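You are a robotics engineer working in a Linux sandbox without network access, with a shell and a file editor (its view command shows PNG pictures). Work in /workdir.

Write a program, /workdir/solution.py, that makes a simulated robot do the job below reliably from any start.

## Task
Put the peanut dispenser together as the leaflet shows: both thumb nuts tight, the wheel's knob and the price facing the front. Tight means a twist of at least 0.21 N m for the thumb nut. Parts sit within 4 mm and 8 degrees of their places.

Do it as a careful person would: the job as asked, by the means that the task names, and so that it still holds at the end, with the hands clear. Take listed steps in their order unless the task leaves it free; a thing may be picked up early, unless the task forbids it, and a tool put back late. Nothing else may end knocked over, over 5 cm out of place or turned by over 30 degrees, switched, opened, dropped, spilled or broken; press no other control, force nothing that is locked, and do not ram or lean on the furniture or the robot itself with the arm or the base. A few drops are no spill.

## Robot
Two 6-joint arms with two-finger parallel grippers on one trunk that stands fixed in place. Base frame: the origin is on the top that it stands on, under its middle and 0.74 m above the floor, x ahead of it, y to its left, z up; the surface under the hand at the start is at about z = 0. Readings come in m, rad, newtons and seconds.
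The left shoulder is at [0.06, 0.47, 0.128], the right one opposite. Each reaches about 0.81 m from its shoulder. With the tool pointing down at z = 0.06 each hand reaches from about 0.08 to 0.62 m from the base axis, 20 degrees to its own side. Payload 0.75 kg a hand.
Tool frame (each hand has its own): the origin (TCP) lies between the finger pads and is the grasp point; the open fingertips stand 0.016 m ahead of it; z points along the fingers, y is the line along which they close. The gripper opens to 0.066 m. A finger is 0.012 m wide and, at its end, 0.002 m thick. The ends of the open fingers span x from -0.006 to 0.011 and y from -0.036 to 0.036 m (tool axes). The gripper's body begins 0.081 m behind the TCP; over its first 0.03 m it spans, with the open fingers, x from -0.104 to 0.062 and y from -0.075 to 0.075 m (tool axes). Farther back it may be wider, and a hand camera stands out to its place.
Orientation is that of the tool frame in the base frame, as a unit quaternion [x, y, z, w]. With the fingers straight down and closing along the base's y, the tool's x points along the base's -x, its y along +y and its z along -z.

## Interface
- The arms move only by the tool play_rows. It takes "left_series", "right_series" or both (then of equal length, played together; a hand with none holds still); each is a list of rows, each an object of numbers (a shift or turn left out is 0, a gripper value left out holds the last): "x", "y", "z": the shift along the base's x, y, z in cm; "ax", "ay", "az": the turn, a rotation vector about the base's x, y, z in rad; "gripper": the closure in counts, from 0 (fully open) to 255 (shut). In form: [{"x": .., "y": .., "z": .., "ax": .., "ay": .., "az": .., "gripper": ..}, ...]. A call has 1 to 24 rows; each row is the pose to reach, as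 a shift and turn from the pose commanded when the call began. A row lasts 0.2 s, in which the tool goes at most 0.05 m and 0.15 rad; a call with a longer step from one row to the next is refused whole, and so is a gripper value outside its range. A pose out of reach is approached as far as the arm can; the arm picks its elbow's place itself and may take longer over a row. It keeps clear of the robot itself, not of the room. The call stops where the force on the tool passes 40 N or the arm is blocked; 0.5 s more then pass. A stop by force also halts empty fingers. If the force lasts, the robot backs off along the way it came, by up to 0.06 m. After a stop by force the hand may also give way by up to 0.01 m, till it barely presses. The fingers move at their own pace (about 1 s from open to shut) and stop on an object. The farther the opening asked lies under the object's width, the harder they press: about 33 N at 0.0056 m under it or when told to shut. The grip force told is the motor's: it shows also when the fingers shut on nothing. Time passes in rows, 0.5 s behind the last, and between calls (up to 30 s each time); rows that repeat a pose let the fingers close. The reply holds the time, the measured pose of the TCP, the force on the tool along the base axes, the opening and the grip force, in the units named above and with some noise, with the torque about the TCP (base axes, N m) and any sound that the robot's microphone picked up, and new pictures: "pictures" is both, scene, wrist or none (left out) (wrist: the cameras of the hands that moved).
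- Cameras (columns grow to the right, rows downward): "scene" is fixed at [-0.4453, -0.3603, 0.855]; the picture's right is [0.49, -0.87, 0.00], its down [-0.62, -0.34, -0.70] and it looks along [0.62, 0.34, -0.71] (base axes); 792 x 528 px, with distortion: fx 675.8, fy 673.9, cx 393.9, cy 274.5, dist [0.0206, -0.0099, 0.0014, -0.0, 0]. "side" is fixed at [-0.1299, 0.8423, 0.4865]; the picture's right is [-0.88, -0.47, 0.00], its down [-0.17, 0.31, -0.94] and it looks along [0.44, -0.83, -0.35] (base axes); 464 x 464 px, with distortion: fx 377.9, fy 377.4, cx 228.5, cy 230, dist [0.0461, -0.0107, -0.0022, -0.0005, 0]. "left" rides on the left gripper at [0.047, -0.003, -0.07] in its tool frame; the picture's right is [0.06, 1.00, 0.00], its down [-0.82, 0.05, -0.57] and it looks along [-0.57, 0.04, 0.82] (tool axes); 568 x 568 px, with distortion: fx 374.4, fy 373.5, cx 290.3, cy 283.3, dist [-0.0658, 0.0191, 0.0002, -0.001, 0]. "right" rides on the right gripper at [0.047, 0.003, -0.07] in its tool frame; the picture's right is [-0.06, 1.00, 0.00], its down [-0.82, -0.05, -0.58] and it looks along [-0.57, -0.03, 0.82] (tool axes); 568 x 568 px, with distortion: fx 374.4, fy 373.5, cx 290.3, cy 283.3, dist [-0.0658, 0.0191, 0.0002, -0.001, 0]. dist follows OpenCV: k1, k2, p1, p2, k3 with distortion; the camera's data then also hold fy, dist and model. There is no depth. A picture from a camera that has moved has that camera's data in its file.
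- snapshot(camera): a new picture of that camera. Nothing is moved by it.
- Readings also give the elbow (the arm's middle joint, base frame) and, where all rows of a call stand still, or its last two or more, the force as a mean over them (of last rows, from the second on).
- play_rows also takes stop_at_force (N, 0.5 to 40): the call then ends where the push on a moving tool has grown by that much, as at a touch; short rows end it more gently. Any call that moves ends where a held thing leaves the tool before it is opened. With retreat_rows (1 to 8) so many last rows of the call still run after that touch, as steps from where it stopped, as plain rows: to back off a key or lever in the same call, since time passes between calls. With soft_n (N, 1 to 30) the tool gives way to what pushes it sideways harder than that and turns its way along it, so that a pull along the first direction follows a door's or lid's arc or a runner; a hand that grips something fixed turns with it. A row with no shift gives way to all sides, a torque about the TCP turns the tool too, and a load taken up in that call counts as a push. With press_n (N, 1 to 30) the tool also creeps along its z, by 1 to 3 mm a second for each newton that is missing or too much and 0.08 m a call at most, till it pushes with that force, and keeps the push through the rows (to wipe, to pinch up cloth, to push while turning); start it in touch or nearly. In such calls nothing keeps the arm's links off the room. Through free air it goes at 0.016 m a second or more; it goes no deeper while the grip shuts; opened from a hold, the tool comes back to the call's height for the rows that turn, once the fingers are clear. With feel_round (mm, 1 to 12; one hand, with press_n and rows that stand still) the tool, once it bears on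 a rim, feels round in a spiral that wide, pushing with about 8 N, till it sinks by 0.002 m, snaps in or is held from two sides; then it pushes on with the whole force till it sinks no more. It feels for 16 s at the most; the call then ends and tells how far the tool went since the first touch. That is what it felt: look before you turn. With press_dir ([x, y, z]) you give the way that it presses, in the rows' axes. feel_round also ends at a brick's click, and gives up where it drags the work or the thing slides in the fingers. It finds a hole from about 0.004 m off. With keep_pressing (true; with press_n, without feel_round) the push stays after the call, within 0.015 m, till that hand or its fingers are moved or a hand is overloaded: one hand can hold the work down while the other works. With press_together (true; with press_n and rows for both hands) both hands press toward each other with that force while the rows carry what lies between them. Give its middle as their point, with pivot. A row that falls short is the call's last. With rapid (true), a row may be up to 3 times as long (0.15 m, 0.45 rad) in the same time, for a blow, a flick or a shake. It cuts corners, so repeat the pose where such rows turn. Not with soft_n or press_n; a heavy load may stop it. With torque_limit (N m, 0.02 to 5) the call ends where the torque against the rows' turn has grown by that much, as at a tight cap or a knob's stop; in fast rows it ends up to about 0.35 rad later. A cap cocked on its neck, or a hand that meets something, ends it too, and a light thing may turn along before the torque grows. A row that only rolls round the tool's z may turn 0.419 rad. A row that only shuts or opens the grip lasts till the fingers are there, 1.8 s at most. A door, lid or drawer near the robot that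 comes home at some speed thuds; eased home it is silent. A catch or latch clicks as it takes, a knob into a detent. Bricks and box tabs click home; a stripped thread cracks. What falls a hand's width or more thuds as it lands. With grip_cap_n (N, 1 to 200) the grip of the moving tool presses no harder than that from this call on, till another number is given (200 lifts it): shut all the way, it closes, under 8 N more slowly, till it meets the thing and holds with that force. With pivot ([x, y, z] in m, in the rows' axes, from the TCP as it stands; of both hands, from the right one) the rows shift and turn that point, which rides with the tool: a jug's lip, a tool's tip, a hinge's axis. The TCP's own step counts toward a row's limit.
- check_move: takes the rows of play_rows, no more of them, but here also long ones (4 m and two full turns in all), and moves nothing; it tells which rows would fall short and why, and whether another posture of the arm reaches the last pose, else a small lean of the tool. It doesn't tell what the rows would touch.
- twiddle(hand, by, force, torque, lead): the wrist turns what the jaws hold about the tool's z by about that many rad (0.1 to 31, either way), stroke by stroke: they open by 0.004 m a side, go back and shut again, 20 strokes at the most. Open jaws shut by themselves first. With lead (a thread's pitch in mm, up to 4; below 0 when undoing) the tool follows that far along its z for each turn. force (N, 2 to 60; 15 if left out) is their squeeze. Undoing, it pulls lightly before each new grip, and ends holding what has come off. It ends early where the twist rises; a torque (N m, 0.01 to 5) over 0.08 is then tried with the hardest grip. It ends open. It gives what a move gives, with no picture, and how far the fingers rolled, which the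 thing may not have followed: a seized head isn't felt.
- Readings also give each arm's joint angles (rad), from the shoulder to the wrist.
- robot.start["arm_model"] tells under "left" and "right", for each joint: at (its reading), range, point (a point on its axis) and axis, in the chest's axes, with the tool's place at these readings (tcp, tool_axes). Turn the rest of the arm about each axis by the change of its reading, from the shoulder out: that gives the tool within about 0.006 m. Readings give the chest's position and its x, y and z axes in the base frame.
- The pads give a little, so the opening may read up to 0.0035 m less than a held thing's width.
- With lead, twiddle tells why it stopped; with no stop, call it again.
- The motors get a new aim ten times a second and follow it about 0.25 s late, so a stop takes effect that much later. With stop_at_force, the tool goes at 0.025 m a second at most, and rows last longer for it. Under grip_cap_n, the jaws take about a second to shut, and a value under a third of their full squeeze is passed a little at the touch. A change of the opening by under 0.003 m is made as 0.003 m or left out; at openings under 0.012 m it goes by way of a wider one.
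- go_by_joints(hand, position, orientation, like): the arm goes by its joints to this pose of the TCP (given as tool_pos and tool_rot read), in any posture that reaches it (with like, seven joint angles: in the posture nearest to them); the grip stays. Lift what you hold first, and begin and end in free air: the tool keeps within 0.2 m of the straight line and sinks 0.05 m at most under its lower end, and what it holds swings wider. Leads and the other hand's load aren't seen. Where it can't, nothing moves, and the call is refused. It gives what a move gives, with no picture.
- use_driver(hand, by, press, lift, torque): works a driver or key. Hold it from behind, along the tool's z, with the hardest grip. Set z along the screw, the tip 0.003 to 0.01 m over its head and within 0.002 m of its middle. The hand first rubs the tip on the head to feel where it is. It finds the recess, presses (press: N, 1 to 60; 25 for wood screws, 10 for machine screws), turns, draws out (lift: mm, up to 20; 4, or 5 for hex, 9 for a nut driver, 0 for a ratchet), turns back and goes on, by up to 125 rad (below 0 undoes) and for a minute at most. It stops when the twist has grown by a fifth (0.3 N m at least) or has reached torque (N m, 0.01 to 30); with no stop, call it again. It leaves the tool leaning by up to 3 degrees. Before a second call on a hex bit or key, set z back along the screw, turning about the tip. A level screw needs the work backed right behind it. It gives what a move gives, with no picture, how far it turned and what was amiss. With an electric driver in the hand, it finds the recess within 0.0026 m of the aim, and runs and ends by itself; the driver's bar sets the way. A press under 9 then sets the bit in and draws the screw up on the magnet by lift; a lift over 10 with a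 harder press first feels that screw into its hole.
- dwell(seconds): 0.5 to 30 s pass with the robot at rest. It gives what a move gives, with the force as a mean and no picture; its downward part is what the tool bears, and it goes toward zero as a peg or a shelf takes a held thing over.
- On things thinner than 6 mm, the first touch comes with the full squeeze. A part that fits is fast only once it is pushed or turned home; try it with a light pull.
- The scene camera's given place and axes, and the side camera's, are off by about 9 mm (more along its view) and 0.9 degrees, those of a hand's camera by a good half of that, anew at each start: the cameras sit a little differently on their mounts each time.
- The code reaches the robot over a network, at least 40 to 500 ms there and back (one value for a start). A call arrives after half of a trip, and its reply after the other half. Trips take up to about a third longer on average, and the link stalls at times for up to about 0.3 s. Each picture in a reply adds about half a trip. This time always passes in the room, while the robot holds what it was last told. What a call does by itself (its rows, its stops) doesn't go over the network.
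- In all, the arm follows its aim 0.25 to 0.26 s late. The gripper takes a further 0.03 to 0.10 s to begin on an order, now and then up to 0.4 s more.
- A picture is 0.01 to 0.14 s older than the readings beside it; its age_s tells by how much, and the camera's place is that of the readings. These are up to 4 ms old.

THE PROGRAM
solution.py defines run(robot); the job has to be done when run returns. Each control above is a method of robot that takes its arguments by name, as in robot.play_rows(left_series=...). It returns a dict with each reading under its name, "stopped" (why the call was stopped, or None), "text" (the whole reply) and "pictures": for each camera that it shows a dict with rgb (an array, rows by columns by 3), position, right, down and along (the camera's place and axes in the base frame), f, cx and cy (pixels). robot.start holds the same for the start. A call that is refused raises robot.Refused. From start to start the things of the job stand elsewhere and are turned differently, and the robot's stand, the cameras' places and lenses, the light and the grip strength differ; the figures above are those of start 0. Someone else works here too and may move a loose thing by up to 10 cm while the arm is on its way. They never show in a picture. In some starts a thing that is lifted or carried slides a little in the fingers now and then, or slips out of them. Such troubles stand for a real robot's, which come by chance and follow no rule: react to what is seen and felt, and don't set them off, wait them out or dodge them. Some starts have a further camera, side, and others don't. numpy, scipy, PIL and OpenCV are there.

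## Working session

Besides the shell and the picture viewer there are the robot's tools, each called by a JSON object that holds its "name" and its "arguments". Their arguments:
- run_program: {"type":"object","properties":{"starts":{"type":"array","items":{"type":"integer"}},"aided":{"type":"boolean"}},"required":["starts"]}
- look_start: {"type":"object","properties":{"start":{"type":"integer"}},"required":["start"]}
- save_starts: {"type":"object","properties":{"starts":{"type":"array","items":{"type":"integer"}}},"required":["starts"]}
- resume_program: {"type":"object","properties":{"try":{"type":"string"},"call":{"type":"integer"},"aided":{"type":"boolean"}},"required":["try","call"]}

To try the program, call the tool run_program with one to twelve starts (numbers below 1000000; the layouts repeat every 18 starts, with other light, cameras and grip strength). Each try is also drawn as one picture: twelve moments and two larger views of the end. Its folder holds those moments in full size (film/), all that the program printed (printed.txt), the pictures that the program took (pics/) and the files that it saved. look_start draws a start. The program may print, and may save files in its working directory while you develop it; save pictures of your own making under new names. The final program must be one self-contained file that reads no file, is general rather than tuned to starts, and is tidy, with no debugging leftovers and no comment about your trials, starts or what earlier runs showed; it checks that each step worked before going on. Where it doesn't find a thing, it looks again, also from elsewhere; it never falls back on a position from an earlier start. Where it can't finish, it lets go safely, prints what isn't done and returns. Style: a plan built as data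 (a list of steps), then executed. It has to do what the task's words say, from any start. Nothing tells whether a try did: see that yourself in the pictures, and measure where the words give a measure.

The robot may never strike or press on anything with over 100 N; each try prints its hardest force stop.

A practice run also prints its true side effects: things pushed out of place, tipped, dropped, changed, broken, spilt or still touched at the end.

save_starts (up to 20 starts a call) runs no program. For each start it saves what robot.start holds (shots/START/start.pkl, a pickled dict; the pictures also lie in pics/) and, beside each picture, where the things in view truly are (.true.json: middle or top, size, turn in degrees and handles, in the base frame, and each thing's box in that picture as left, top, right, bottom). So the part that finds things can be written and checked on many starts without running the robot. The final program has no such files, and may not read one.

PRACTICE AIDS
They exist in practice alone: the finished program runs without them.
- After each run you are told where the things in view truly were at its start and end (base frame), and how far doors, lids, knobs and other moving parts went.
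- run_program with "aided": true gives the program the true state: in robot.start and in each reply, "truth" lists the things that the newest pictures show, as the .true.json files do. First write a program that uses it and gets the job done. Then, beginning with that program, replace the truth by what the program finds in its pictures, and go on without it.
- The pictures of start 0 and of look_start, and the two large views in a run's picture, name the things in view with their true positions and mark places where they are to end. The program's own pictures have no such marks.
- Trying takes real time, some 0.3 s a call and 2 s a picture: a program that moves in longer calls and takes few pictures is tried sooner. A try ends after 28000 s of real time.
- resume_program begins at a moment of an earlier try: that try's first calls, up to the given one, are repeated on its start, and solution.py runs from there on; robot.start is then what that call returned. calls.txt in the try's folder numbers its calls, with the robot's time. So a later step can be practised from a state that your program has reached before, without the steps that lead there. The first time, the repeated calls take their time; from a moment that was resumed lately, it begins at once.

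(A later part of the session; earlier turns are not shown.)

```bash
cd /workdir && sed -n '/def insert/,$p' backup/src_018/80_job.py; echo -------; sed -n '/def fetch/,/def take/p' backup/src_018/80_job.py
```

```text
    def insert(self, step, arm, trim):
        """Lowers the held part into its seat. Where it lands on a rim, it is lifted and tried again."""
        def goal(height, offset=(0, 0, 0)):
            return seat @ pose(offset) @ flat(z=height) @ inv(arm.load.frame)

        seat, span, misses = self.seat(step), max(20, arm.load.shape.high[0]), Misses(step.play)
        self.bench.travel(arm, arm.joints_for(goal(step.depth + 25)))
        arm.trim = trim
        for height in [step.depth + 2] + [step.depth] * (step.snug < step.depth - 2):
            seat, point = self.aim(arm, step)
            if self.bench.clearance(arm, Thing(step.kind, seat), inv(arm.load.frame), arm.opening, []) < -1.5:
                raise Trouble(f"the {step.kind} has shifted too far in the fingers")
            arm.poise(goal(height), point, 0.8, 4, span, tries=8)
        arm.lower(goal(step.snug + 5), point)
        for _ in range(16):
            (seat, point), offset = self.aim(arm, step), misses.best()
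            arm.poise(goal(step.snug, offset), point, step.play / 2, 3, span, tries=14)
            left = arm.lower(goal(step.snug - 3.5, offset), point, swing=True, leeway=step.play + 0.8)
            reached = apply(inv(seat) @ arm.tool(), point)
            dbg("ATTEMPT", step.name, offset[:2], reached, left, "q2", arm.joints[2])  #dev
            if left < 1.5:
                left = arm.lower(goal(6 if step.torque else -6 if step.blind else -0.5, offset), point)
                if step.blind and left < 1:
                    raise Trouble(f"nothing bears the {step.kind} where its seat should be")
                seat, _ = self.aim(arm, step)
                if misfit(Thing(step.kind, arm.tool() @ arm.load.frame), seat)[1] < max(2, step.snug - 2.5):
                    return self.inspect(step, arm, self.release(arm))
            misses.add(reached)
        raise Trouble(f"the {step.kind} does not go in")

    def inspect(self, step, arm, thing):
        """Counts the part as built in if the camera shows it in its seat."""
        picture = arm.look()
        self.track(picture, self.seat(step)[:3, 3], [thing])
        seat, perch = self.seat(step), 7 if step.torque else 0
        doubts = [spread((1, 1, 1.5 + perch), 0.7), spread(3, 3), spread(6, 7)]
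        seen = sight_widely(picture, thing.shape, raised(seat, perch), doubts, self.others(thing))
        thing.frame = seen.frame
        aside, high = misfit(thing, seat)
        note("placed", picture, [(thing.kind, seen.frame)], seen.score, aside, high, mmdeg(inv(seat) @ seen.frame))  #dev
        if seen.score < SEEN - 0.05:
            self.lose(thing)
            raise Trouble(f"the {step.kind} is not in its seat")
        if aside > step.play + 2 or high > (step.snug - 1.5 if step.torque else 2.5):
            raise Trouble(f"the {step.kind} does not sit right")
        if step.kind not in ("nut", "wheel"):
            thing.frame = seat @ level(inv(seat) @ seen.frame @ flat(z=thing.shape.high[2]))
        self.loose.remove(thing)
        self.built[step.name] = thing

    # Screwing

    def tighten(self, step):
        """Screws the nut down, a turn at a time, till the wrist's motor tells that it is tight."""
        nut, point, roll = self.built[step.name], np.array([0, 0, 10.0]), np.eye(6)[5]

        def over(arm, height):
            q = arm.joints_for(flat(*nut.frame[:3, 3] + (0, 0, 10 + height)) @ DOWN @ pose(-point))
            return np.r_[q[:5], LOWEST[5] + 0.05]

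        arm = max(self.arms, key=lambda a: over(a, 0)[2])
        self.bench.travel(arm, over(arm, 30))
        arm.grip(HOLDS["nut"][0].width + PARTING)
        for stroke in range(22):
            gap = self.watch_nut(arm, step)
            arm.poise(arm.tool(over(arm, 0)), point, 0.6, 0, 5, tries=8)
            if stroke == 0:
                continue
            arm.grip(0)
            if arm.opening < 24:
                raise Trouble("the fingers missed the nut")
            twist_ = self.stroke(arm, point)
            dbg("STROKE", gap, twist_, arm.opening, arm.joints[5], apply(arm.tool(), point) - nut.frame[:3, 3], "q2", arm.joints[2])  #dev
            arm.relax()
            arm.grip(HOLDS["nut"][0].width + PARTING)
            if twist_ > step.torque + 0.03 and gap < PITCH + 1:
                nut.frame = raised(nut.frame, -gap)
                return arm.rise(10, 25, 65), arm.grip(OPEN)
            arm.rise(3)
            arm.play([np.r_[arm.aim[:5], LOWEST[5] + 0.05]], rest=1)
        raise Trouble("the nut does not get tight")

    def watch_nut(self, arm, step):
        """Brings the nut's pose up to date, and tells how far it is over its seat."""
        picture, nut = arm.look(), self.built[step.name]
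        self.track(picture, nut.frame[:3, 3])
        seen = sight_widely(picture, nut.shape, nut.frame, [spread(1, 0.3), spread(4, 0.3)], self.others(nut))
        note("stroke", picture, [("nut", seen.frame)] + [(t.kind, t.frame) for t in self.built.values() if t is not nut], seen.score, seen.frame[:3, 3] - self.seat(step)[:3, 3])  #dev
        if seen.score < SEEN - 0.05:
            self.lose(self.built.pop(step.name))
            raise Trouble("the nut has come off its stud")
        nut.frame = flat(*seen.frame[:3, 3])
        return nut.frame[2, 3] - self.seat(step)[2, 3]

    @staticmethod
    def stroke(arm, point):
        """Rolls the gripped nut on, pressing it down lightly. Gives the twist reached, if it met a stop."""
        roll, sink = np.eye(6)[5], np.eye(6)[1] / arm.radius(point)
        arm.play([arm.joints + arm.bias + sink * (1.5 + arm.slack[1] * arm.radius(point))])
        try:
            for end in (-0.2, HIGHEST[5] - 0.5):
                arm.play([arm.aim + roll * (end - arm.aim[5]) + sink * PITCH / 2], torque_limit=0.15)
            return 0.0
        except Stop as stop:
            if "torque" not in str(stop):
                raise
        arm.play([arm.joints + arm.bias + roll * 0.02])
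        twists = [0.0]
        while len(twists) < 11 and np.mean(twists[-2:]) < 0.33:
            arm.play([arm.aim + roll * 0.04], rest=2)
            twists.append(abs(arm.reply[arm.side + "_ft_torque"][2]) - ROLL_FRICTION)
        dbg("   twists", np.array(twists))  #dev
        return max(np.convolve(twists, [0.5, 0.5]))

    # The steps

    def do(self, step):
        for _ in range(6):
            try:
                self.clear_hands() if self.troubled else None
                self.troubled = False
                if step.name not in self.built:
                    self.insert(step, *self.fetch(step))
                if step.torque:
                    self.tighten(step)
                return
            except Trouble as trouble:
                self.troubled = trouble
                print(f"While trying to {step.text}: {trouble}.")
                dbg("TROUBLE", trouble)  #dev
        raise self.troubled


def run(robot):
    job = Job(robot)
    job.survey()
    for step in PLAN:
        job.do(step)
-------
    def fetch(self, step):
        """Takes the step's part so that it can go to its seat. Gives the arm, and its trim at the seat if known.

        If need be, a part that is in the way is moved first, or this one is put down once on its way.
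        """
        for legs_left in (3, 2, 1, 0):
            options = []
            for thing in [thing for thing in self.loose if thing.kind == step.kind] or [self.seek(step.kind)]:
                picks = self.bench.grasps(thing, thing.frame)
                places = self.bench.grasps(thing, self.seat(step), step.depth + 25, PARTING, care=2)
                places = {sort: grasp for sort, grasp in places.items() if grasp.tilt >= 0 or not step.blind}
                cost, pick, place = best_pair(picks, places)
                options.append((cost, thing, pick, place, None))
                if legs_left and picks and places and cost > 1:
                    cost, pick, place, frame = self.bench.stopover(thing, picks, places)
                    options.append((cost + 0.4, thing, pick, place, frame))
            cost, thing, pick, place, stopover = min(options, key=lambda option: option[0])
            if cost == np.inf:
                thing, pick, place, stopover = self.bench.way_to(thing, self.loose)
            dbg("FETCH", step.name, thing.kind, pick.arm.side, "tilt", pick.tilt, [float(round(o[0], 2)) for o in options], None if stopover is None else stopover[:2, 3])  #dev
            trim = self.rehearse(step, place) if step.blind and stopover is None else pose()
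            self.take(thing, pick, place)
            if stopover is None:
                return pick.arm, trim
            self.set_down(pick.arm, stopover)
        raise Trouble(f"no arm can take the {step.kind} to its place")

    def rehearse(self, step, grasp):
        """Sights the seat with the empty hand, from the very pose in which it will bring the part."""
        self.bench.travel(grasp.arm, grasp.arm.joints_for(raised(self.seat(step) @ grasp.grip, step.depth + 8)))
        self.watch_seat(grasp.arm.look(), step)
        return grasp.arm.trim

    def take(self, thing, grasp, wanted):
```

```bash
cd /workdir && cat dev/wrap.py dev/w_main.py dev/build.py dev/common.py dev/t3.py dev/ed.py; ls runs 2>/dev/null | tail -3; ls
```

```text
import pickle,time
np.set_printoptions(precision=2,suppress=True,linewidth=170)
class Proxy:
    """logs every call"""
    def __init__(s,r): s.r=r; s.start=r.start; s.n=0; s.log=[(0,'start',{},s.strip(r.start))]; s.notes=[]; s.moves=[]; s.t0=time.time(); s.t=0; s.truth=r.start.get('truth')
    def strip(s,rep):
        rep=dict(rep); rep['pictures']={k:{a:b for a,b in v.items() if a!='rgb'} for k,v in (rep.get('pictures') or {}).items()}; return rep
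    def __getattr__(s,name):
        f=getattr(s.r,name)
        if not callable(f): return f
        def g(**kw):
            rep=f(**kw); s.n+=1; s.log.append((s.n,name,kw,s.strip(rep))); s.t=rep.get('time_s',s.t)
            for v in (rep.get('pictures') or {}).values(): v['call']=s.n
            if rep.get('truth'): s.truth=rep['truth']
            return rep
        return g
    def save(s): pickle.dump((s.log,s.notes),open('log.pkl','wb')); pickle.dump(s.moves,open('moves.pkl','wb'))
PROXY=None
def dbg(*a):
    line='[%d %.0fs] '%(PROXY.n,PROXY.t)+' '.join(('%.2f'%x if isinstance(x,float) else str(x)) for x in a)
    open('dbg.txt','a').write(line+'\n')
def mmdeg(T): return untwist(T)/[1,1,1,DEG,DEG,DEG]
def note(tag,picture,items,*info):
    dbg(tag,*[i[0] for i in items[:1]],*info)
    PROXY.notes.append((tag,picture.call,picture.arm.side,picture.blocked.astype(bool).copy() if False else None,[(k,inv(picture.frame)@f) for k,f in items],[round(x,2) for x in info if isinstance(x,float)]))
def checkpoint(job,k):
    r=job.robot; job.robot=None
    for a in job.arms: a.robot=None
    reps=[a.reply for a in job.arms]
    for a in job.arms: a.reply={kk:v for kk,v in a.reply.items() if kk!='pictures'}
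    st=dict(arms=[{kk:v for kk,v in a.__dict__.items() if kk!='hold'} for a in job.arms],things=[(t.kind,t.frame) for t in job.bench.things],loose=[job.bench.things.index(t) for t in job.loose],built={n:job.bench.things.index(t) for n,t in job.built.items()},step=k)
    pickle.dump(st,open('ck%d.pkl'%k,'wb')); job.robot=r
    for a,p in zip(job.arms,reps): a.robot=r; a.reply=p
    dbg('CHECKPOINT',k,'call',r.n,'real %.0fs'%(time.time()-r.t0),'cpu %.0fs'%time.process_time()); r.save()
def restore(robot,path):
    st=pickle.load(open(path,'rb'))
    global Arm
    real=Arm; Arm=lambda robot,side: object.__new__(real)
    init=Bench.__init__; Bench.__init__=lambda s,arms: setattr(s,'arms',arms)
    job=Job(robot); Arm=real; Bench.__init__=init
    for a,d in zip(job.arms,st['arms']): a.trim=pose(); a.hold=None; a.__dict__.update(d); a.robot=robot
    job.bench.things=[Thing(*t) for t in st['things']]; job.loose=[job.bench.things[i] for i in st['loose']]; job.built={n:job.bench.things[i] for n,i in st['built'].items()}; job.foot=job.built['foot']
    return job,st['step']
def record(arm,before,batch): PROXY.moves.append((PROXY.n,arm.side,before,arm.aim.copy(),np.array(batch),arm.joints,arm.load.kind if arm.load else None,arm.reply[arm.side+'_contact_force']))
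RESUME=None; LAST=11
def run(robot):
    global PROXY
    robot=PROXY=Proxy(robot)
    try:
        if RESUME: job,first=restore(robot,RESUME)
        else: job=Job(robot); job.survey(); first=0
        for k in range(first,LAST):
            checkpoint(job,k); job.do(PLAN[k])
        checkpoint(job,LAST)
        for a in job.arms: job.bench.go(a,PARKED)
    except Exception as e:
        import traceback; dbg(traceback.format_exc()); print('FAILED',repr(e))
    finally: robot.save()
"""dev: python dev/build.py [wrapper.py]   (no wrapper: the final build, #dev lines dropped)"""
import glob,sys
src=''.join(open(f).read() for f in sorted(glob.glob('/workdir/src/*.py')))
if len(sys.argv)>1:
    src+='\n'+open('/workdir/dev/common.py').read()+'\n'+open('/workdir/dev/wrap.py').read()+'\n'+open(sys.argv[1]).read()
else:
    src=''.join(l for l in src.splitlines(True) if not l.rstrip().endswith('#dev')).rstrip()+'\n'
compile(src,'solution.py','exec')
open('/workdir/solution.py','w').write(src); print(len(src.splitlines()),'lines')
KIND={'catch dish':'dish','measuring cup':'cup','dispenser bridge':'bridge','price plate':'plate','dispenser spout':'spout','wheel housing':'housing','paddle wheel':'wheel','clear hopper':'hopper','hopper lid':'lid','thumb nut':'nut','peanut case':'case','drying board':'board','dispenser leaflet':'leaflet','dispenser foot':'foot'}
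def truth_frames(truth):
    out={}
    for t in truth:
        k=KIND.get(t['name'])
        if k is None: continue
        c=np.array(t['centre'])*1000; f=flat(c[0],c[1],t['foot_top_z'][0]*1000,t['yaw']*DEG)
        if k=='wheel': f=f@flat(0,8.5,0)
        if k=='nut': k='nut 2' if 'nut 1' in out else 'nut 1'
        out[k]=f
    return out
def draw(picture,items,scale=2,rotate=True,text=None):
    im=cv2.resize(np.ascontiguousarray(picture.rgb[...,::-1]),None,fx=scale,fy=scale,interpolation=cv2.INTER_CUBIC)
    cols=[(0,255,0),(255,0,255),(255,255,0),(0,128,255)]
    for i,it in enumerate(items):
        p,px,n=outline(picture,it[0],it[1],it[2] if len(it)>2 else (),500)
        for u in px: cv2.circle(im,tuple((((u+.5)*scale-.5)*8).round().astype(int).tolist()),5,cols[i%4],-1,cv2.LINE_AA,3)
    if rotate: im=cv2.rotate(im,cv2.ROTATE_180)
    if text: cv2.putText(im,text,(5,22),0,.7,(0,255,255),2)
    return im
def layout(n):
    import json,glob
    th={}
    for f in sorted(glob.glob(f'/workdir/shots/{n%18}/pics/*.true.json')):
        for t in json.load(open(f))['things']: th[(t['name'],tuple(t['centre']))]=t
    return truth_frames(list(th.values()))
def load_run(d):
    """-> log with rgb restored, notes"""
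    import glob,os
    log,notes=pickle.load(open(d+'/log.pkl','rb'))
    files={c:sorted(glob.glob(d+'/pics/*_%s.png'%c),key=lambda f:int(os.path.basename(f).split('_')[0])) for c in('left','right','scene','side')}
    for n,name,kw,rep in log[::-1]:
        for cam,v in rep['pictures'].items():
            if files[cam]: v['rgb']=np.ascontiguousarray(cv2.imread(files[cam].pop())[...,::-1]); v['call']=n
    return log,notes
def replay(d):
    """-> arms, pictures (uncalibrated), truth frames"""
    log,notes=load_run(d)
    class R: pass
    robot=R(); robot.start=log[0][3]; arms=[Arm(robot,s) for s in('left','right')]; pics=[]
    for n,name,kw,rep in log[1:]:
        if name=='snapshot':
            robot.snapshot=lambda camera:rep; a=arms[kw['camera']=='right']; p=a.look()
            if p: pics.append(p)
        elif 'left_width' in rep:
            for a in arms:
                if a.side+'_series' in kw or kw.get('hand')==a.side: a.read(rep)
    n=int(d.rstrip('/').split('start')[-1]); TR=layout(n); TR.setdefault('foot',flat(280,-80,0,-np.pi/2))
    return arms,pics,TR
def picture_data(d,log,n):
    """the picture of call n, read from the run's folder"""
    import glob,os
    cam=next(iter([l for l in log if l[0]==n][0][3]['pictures']))
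    calls=[l[0] for l in log if cam in l[3]['pictures']]
    files=sorted(glob.glob(d+'/pics/*_%s.png'%cam),key=lambda f:int(os.path.basename(f).split('_')[0]))
    v=dict([l for l in log if l[0]==n][0][3]['pictures'][cam]); v['call']=n
    v['rgb']=np.ascontiguousarray(cv2.imread(files[len(files)-len(calls)+calls.index(n)])[...,::-1]); return v
exec(open('/workdir/dev/lib.py').read())
log,notes=load_run('runs/012_start2')
class R: pass
robot=R(); robot.start=log[0][3]
def dbg(*a): pass
for n in (map(int,sys.argv[1:]) if len(sys.argv)>1 else range(18)):
    t0=time.time(); job=Job(robot); L=layout(n); L.setdefault('foot',flat(280,-80,0,-np.pi/2))
    for k,f in L.items():
        t=Thing(k.split()[0],f); job.bench.things.append(t)
        if t.kind in HOLDS: job.loose.append(t)
        if k=='foot': job.foot=job.built['foot']=t
    out=[]
    for step in PLAN:
        def take(thing,g,w): job.lose(thing); g.arm.load=Thing(thing.kind,inv(w.grip)); out.append('%s:%s%d'%(step.name[:2] if step.kind=='nut' else thing.kind[:3],g.arm.side[0],g.tilt))
        def set_down(arm,f): t=Thing(arm.load.kind,f); arm.load=None; job.bench.things.append(t); job.loose.append(t); out[-1]+='>'
        job.take=take; job.rehearse=lambda *a:None; job.set_down=set_down; job.seek=lambda k:(_ for _ in ()).throw(Trouble('unseen'))
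        try:
            arm=job.fetch(step)[0]; out[-1]+='/%.2f'%arm.joints_for(raised(job.seat(step)@inv(arm.load.frame),step.snug))[2]; arm.load=None
        except Trouble as e: out.append('!!'+step.name+str(e)[:6])
        t=Thing(step.kind,job.seat(step)); job.bench.things.append(t); job.built[step.name]=t
    print(n,'%.0fs'%(time.time()-t0),' '.join(out),flush=True)
def sub(path,a,b,n=1):
    path='/workdir/src/'+[f for f in __import__('os').listdir('/workdir/src') if f.startswith(path)][0]
    s=open(path).read(); assert s.count(a)>=1,(path,a); assert n==0 or s.count(a)==n,(path,a,s.count(a)); open(path,'w').write(s.replace(a,b))
def between(path,a,b,new):
    "replaces from the start of a up to (not including) b"
    path='/workdir/src/'+[f for f in __import__('os').listdir('/workdir/src') if f.startswith(path)][0]
    s=open(path).read(); assert s.count(a)==1,(a,s.count(a)); i=s.index(a); j=len(s) if b is None else s.index(b,i+1); open(path,'w').write(s[:i]+new+s[j:])
018_start33
018_start34
018_start36
backup
dev
pics
runs
shots
solution.py
src
start0
v
```

```bash
cd /workdir && sed -n '1,150p' backup/src_018/80_job.py; cat dev/lib.py dev/rs.py dev/g.sh
```

```text
# ---------------------------------------------------------------- the job

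OVERVIEWS = {"left": [(110, 210), (290, 210), (460, 210), (290, 0)],
             "right": [(110, 0), (290, 0), (460, -20), (440, -220), (110, -210), (320, -420)]}
FURTHER_OVERVIEWS = {"left": [(250, 400), (460, 0), (110, 0)], "right": [(290, -210), (110, -420), (480, -440)]}
FOOT_VIEWS = [(25, -75), (45, 0), (25, 75), (0, 165), (5, 0)]
INVENTORY = ["board", "bridge", "plate", "case", "leaflet", "lid", "housing", "dish", "spout", "hopper", "wheel",
             "cup", "nut", "nut"]
ON_THE_TABLE = [spread((shift, shift, 1.5), (0.5, 0.5, degrees)) for shift, degrees in ((3, 3), (10, 10))]
IN_THE_FINGERS = [((1.5, 0.4, 1.5), 0.6), ((5, 0.4, 5), (0.6, 10, 0.6))]
SEEN = 0.45
KEEP_OUTS = ("unseen", "arm's berth")
PITCH, ROLL_FRICTION = 1.25, 0.06


class Misses:
    """Where an opening may be, given the offsets from the aim at which a part did not go in."""

    OFFSETS = box(np.linspace(-2.5, 2.5, 21), np.linspace(-2.5, 2.5, 21), [0])

    def __init__(self, play):
        self.play = play
        self.odds = np.exp(-norm(self.OFFSETS, axis=1) / 0.45)

    def chance(self, offset, blur):
        return (0.5 + 0.5 * np.tanh((self.play - abs(self.OFFSETS - offset)[:, :2]) / blur)).prod(1)

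    def add(self, offset):
        self.odds *= 1 - 0.85 * self.chance(offset, 0.3)

    def best(self):
        return max(self.OFFSETS, key=lambda offset: self.odds @ self.chance(offset, 0.5))


class Job:
    def __init__(self, robot):
        self.robot = robot
        self.arms = [Arm(robot, side) for side in ("left", "right")]
        self.bench = Bench(self.arms)
        self.foot = None
        self.loose = []
        self.built = {}
        self.last_seen = {}
        self.troubled = None

    def others(self, *things):
        return [thing for thing in self.bench.things if thing not in things and thing.kind not in KEEP_OUTS]

    # Getting to know the bench

    def view(self, arm, spot, distance, slant=0, side=0):
        """A list with a picture of the spot, or an empty one if the arm cannot get a view of it."""
        for joints in self.bench.viewpoints(arm, np.array(spot, float), distance, slant, side):
            self.bench.travel(arm, joints)
            return [arm.look()]
        return []

    def overviews(self, spots):
        return [picture for arm in self.arms for x, y in spots[arm.side] for picture in self.view(arm, (x, y, 0), 440)]

    def find_foot(self, pictures):
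        """Starts the calibration from the overviews, in which each arm is still some degrees off."""
        calibration = None
        for arm in self.arms:
            own = [picture for picture in pictures if picture.arm is arm]
            for picture in sorted(own, key=lambda p: -(colours(p)["green"] & (p.blocked == 0)).sum()):
                score, frame = search("foot", [picture], [], None, (8, 8, 15), (3, 3, 4))
                if score > 0.5:
                    calibration = calibration or Calibration(self.arms, Thing("foot", frame))
                    seen = sight(picture, SHAPES["foot"], frame, spread((8, 8, 15), (3, 3, 4)))
                    if calibration.add(picture, inv(picture.frame) @ seen.frame):
                        break
            else:
                return None
            for other in best_views(own, SHAPES["foot"], calibration.foot.frame):
                if other is not picture:
                    calibration.add(other)
        return calibration

    def locate(self, kind, pictures):
        """Adds a thing of this kind to the bench if the pictures show one."""
        known = [thing for thing in self.others() if thing.kind != "board" or kind not in RESTING_HEIGHT]
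        score, frame = search(kind, pictures, known)
        dbg("found", kind, score, None if frame is None else np.r_[frame[:2, 3], heading(frame) / DEG])  #dev
        if score < 0.45:
            return None
        thing = Thing(kind, frame)
        self.bench.things.append(thing)
        if kind in HOLDS:
            self.loose.append(thing)
        if kind == "plate":
            self.face_price_forward(thing, pictures)
        return thing

    def survey(self):
        """Calibrates the arms on the foot and finds everything on the table."""
        unseen = Thing("unseen", pose())
        self.bench.things.append(unseen)
        for arm in self.arms:
            arm.play([np.r_[arm.joints[0], PARKED[1:]], PARKED], 0.8, closure=0)
            arm.anchor(PARKED)
        pictures = self.overviews(OVERVIEWS)
        calibration = self.find_foot(pictures)
        if calibration is None:
            pictures += self.overviews(FURTHER_OVERVIEWS)
            calibration = self.find_foot(pictures)
        if calibration is None:
            raise Trouble("the dispenser's foot is not to be seen")
        self.foot = self.built["foot"] = calibration.foot
        self.bench.things.append(self.foot)
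        leaflet = self.locate("leaflet", pictures)
        if leaflet:
            unseen.frame = flat(z=-150)
        for arm in self.arms[::-1]:
            for slant, side in FOOT_VIEWS:
                for picture in self.view(arm, self.foot.frame[:3, 3] + (0, 0, 20), 250, slant, side):
                    calibration.add(picture)
        dbg("foot", self.foot.frame[:2, 3], heading(self.foot.frame) / DEG, "errors", calibration.state)  #dev
        if leaflet:
            self.bench.things.remove(leaflet)
        missing = [kind for kind in INVENTORY if not self.locate(kind, pictures)]
        if missing:
            pictures += self.overviews(FURTHER_OVERVIEWS)
            missing = [kind for kind in missing if not self.locate(kind, pictures)]
        self.bench.things.remove(unseen)

    @staticmethod
    def face_price_forward(plate, pictures):
        """Turns the plate's model so that its -y face is the printed one."""
        contrast = {-1: [], 1: []}
        for picture, side in product(pictures, BOTH):
            to_camera = inv(picture.frame) @ plate.frame
            eye = inv(to_camera)[:3, 3]
            pixels = picture.project(apply(to_camera, box(np.arange(-22, 23), [3 * side], np.arange(14, 36))))
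            if side * eye[1] > 0.3 * norm(eye) and picture.shows(pixels).all():
                greens = picture.rgb[(*pixels.round().astype(int).T[::-1], 1)]
                contrast[side].append(np.percentile(greens, 8) / np.percentile(greens, 80))
        dbg("plate", contrast)  #dev
        front, back = (np.median(contrast[side] or 0.75) for side in BOTH)
        if back < front:
            plate.frame = plate.frame @ flat(yaw=np.pi)

    # Keeping track

    def seat(self, step):
        """Where the step's part belongs, given where its host stands."""
        host_seat = next((flat(*other.seat) for other in PLAN if other.name == step.host), pose())
        return self.built[step.host].frame @ inv(host_seat) @ flat(*step.seat)

    def track(self, picture, spot, screens=()):
"""dev: load src/*.py as one module namespace"""
import glob,os,sys,pickle,time
os.environ['OMP_NUM_THREADS']='1'; os.environ['OPENBLAS_NUM_THREADS']='1'
for f in sorted(glob.glob('/workdir/src/*.py')):
    exec(compile(open(f).read(),f,'exec'))
np.set_printoptions(precision=2,suppress=True,linewidth=170)
exec(open('/workdir/dev/common.py').read())
sys.path.insert(0,'/workdir/dev')
from mont import mont
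def dbg(*a): print(*[('%.2f'%x if isinstance(x,float) else x) for x in a])
def mmdeg(T): return untwist(T)/[1,1,1,DEG,DEG,DEG]
# state(run, checkpoint, call) -> job with arms at that call
exec(open('/workdir/dev/lib.py').read())
exec(open('/workdir/dev/wrap.py').read().replace('def dbg','def _dbg').replace('def note','def _note'))
def note(*a): pass
def state(d,k,call,pics=False):
    log,notes=load_run(d) if pics else pickle.load(open(d+'/log.pkl','rb'))
    class R: pass
    robot=R(); robot.start=log[0][3]
    job,_=restore(robot,d+'/ck%d.pkl'%k)
    rep=[l for l in log if l[0]<=call and 'left_width' in l[3]][-1][3]
    for a in job.arms: a.read(rep); a.aim=a.joints.copy()
    return job,log,notes
#!/bin/bash
# g.sh run_start from to [pattern]
d=$(ls -d /workdir/runs/${1/_/_start}); awk -F'[][ ]' -v a=$2 -v b=$3 '$2>=a && $2<=b' $d/dbg.txt | grep -E "${4:-.}" | grep -vE "${5:-poise|lower|candidate|anchor|^\[[0-9 s]*\] foot}" | cut -c1-150
```

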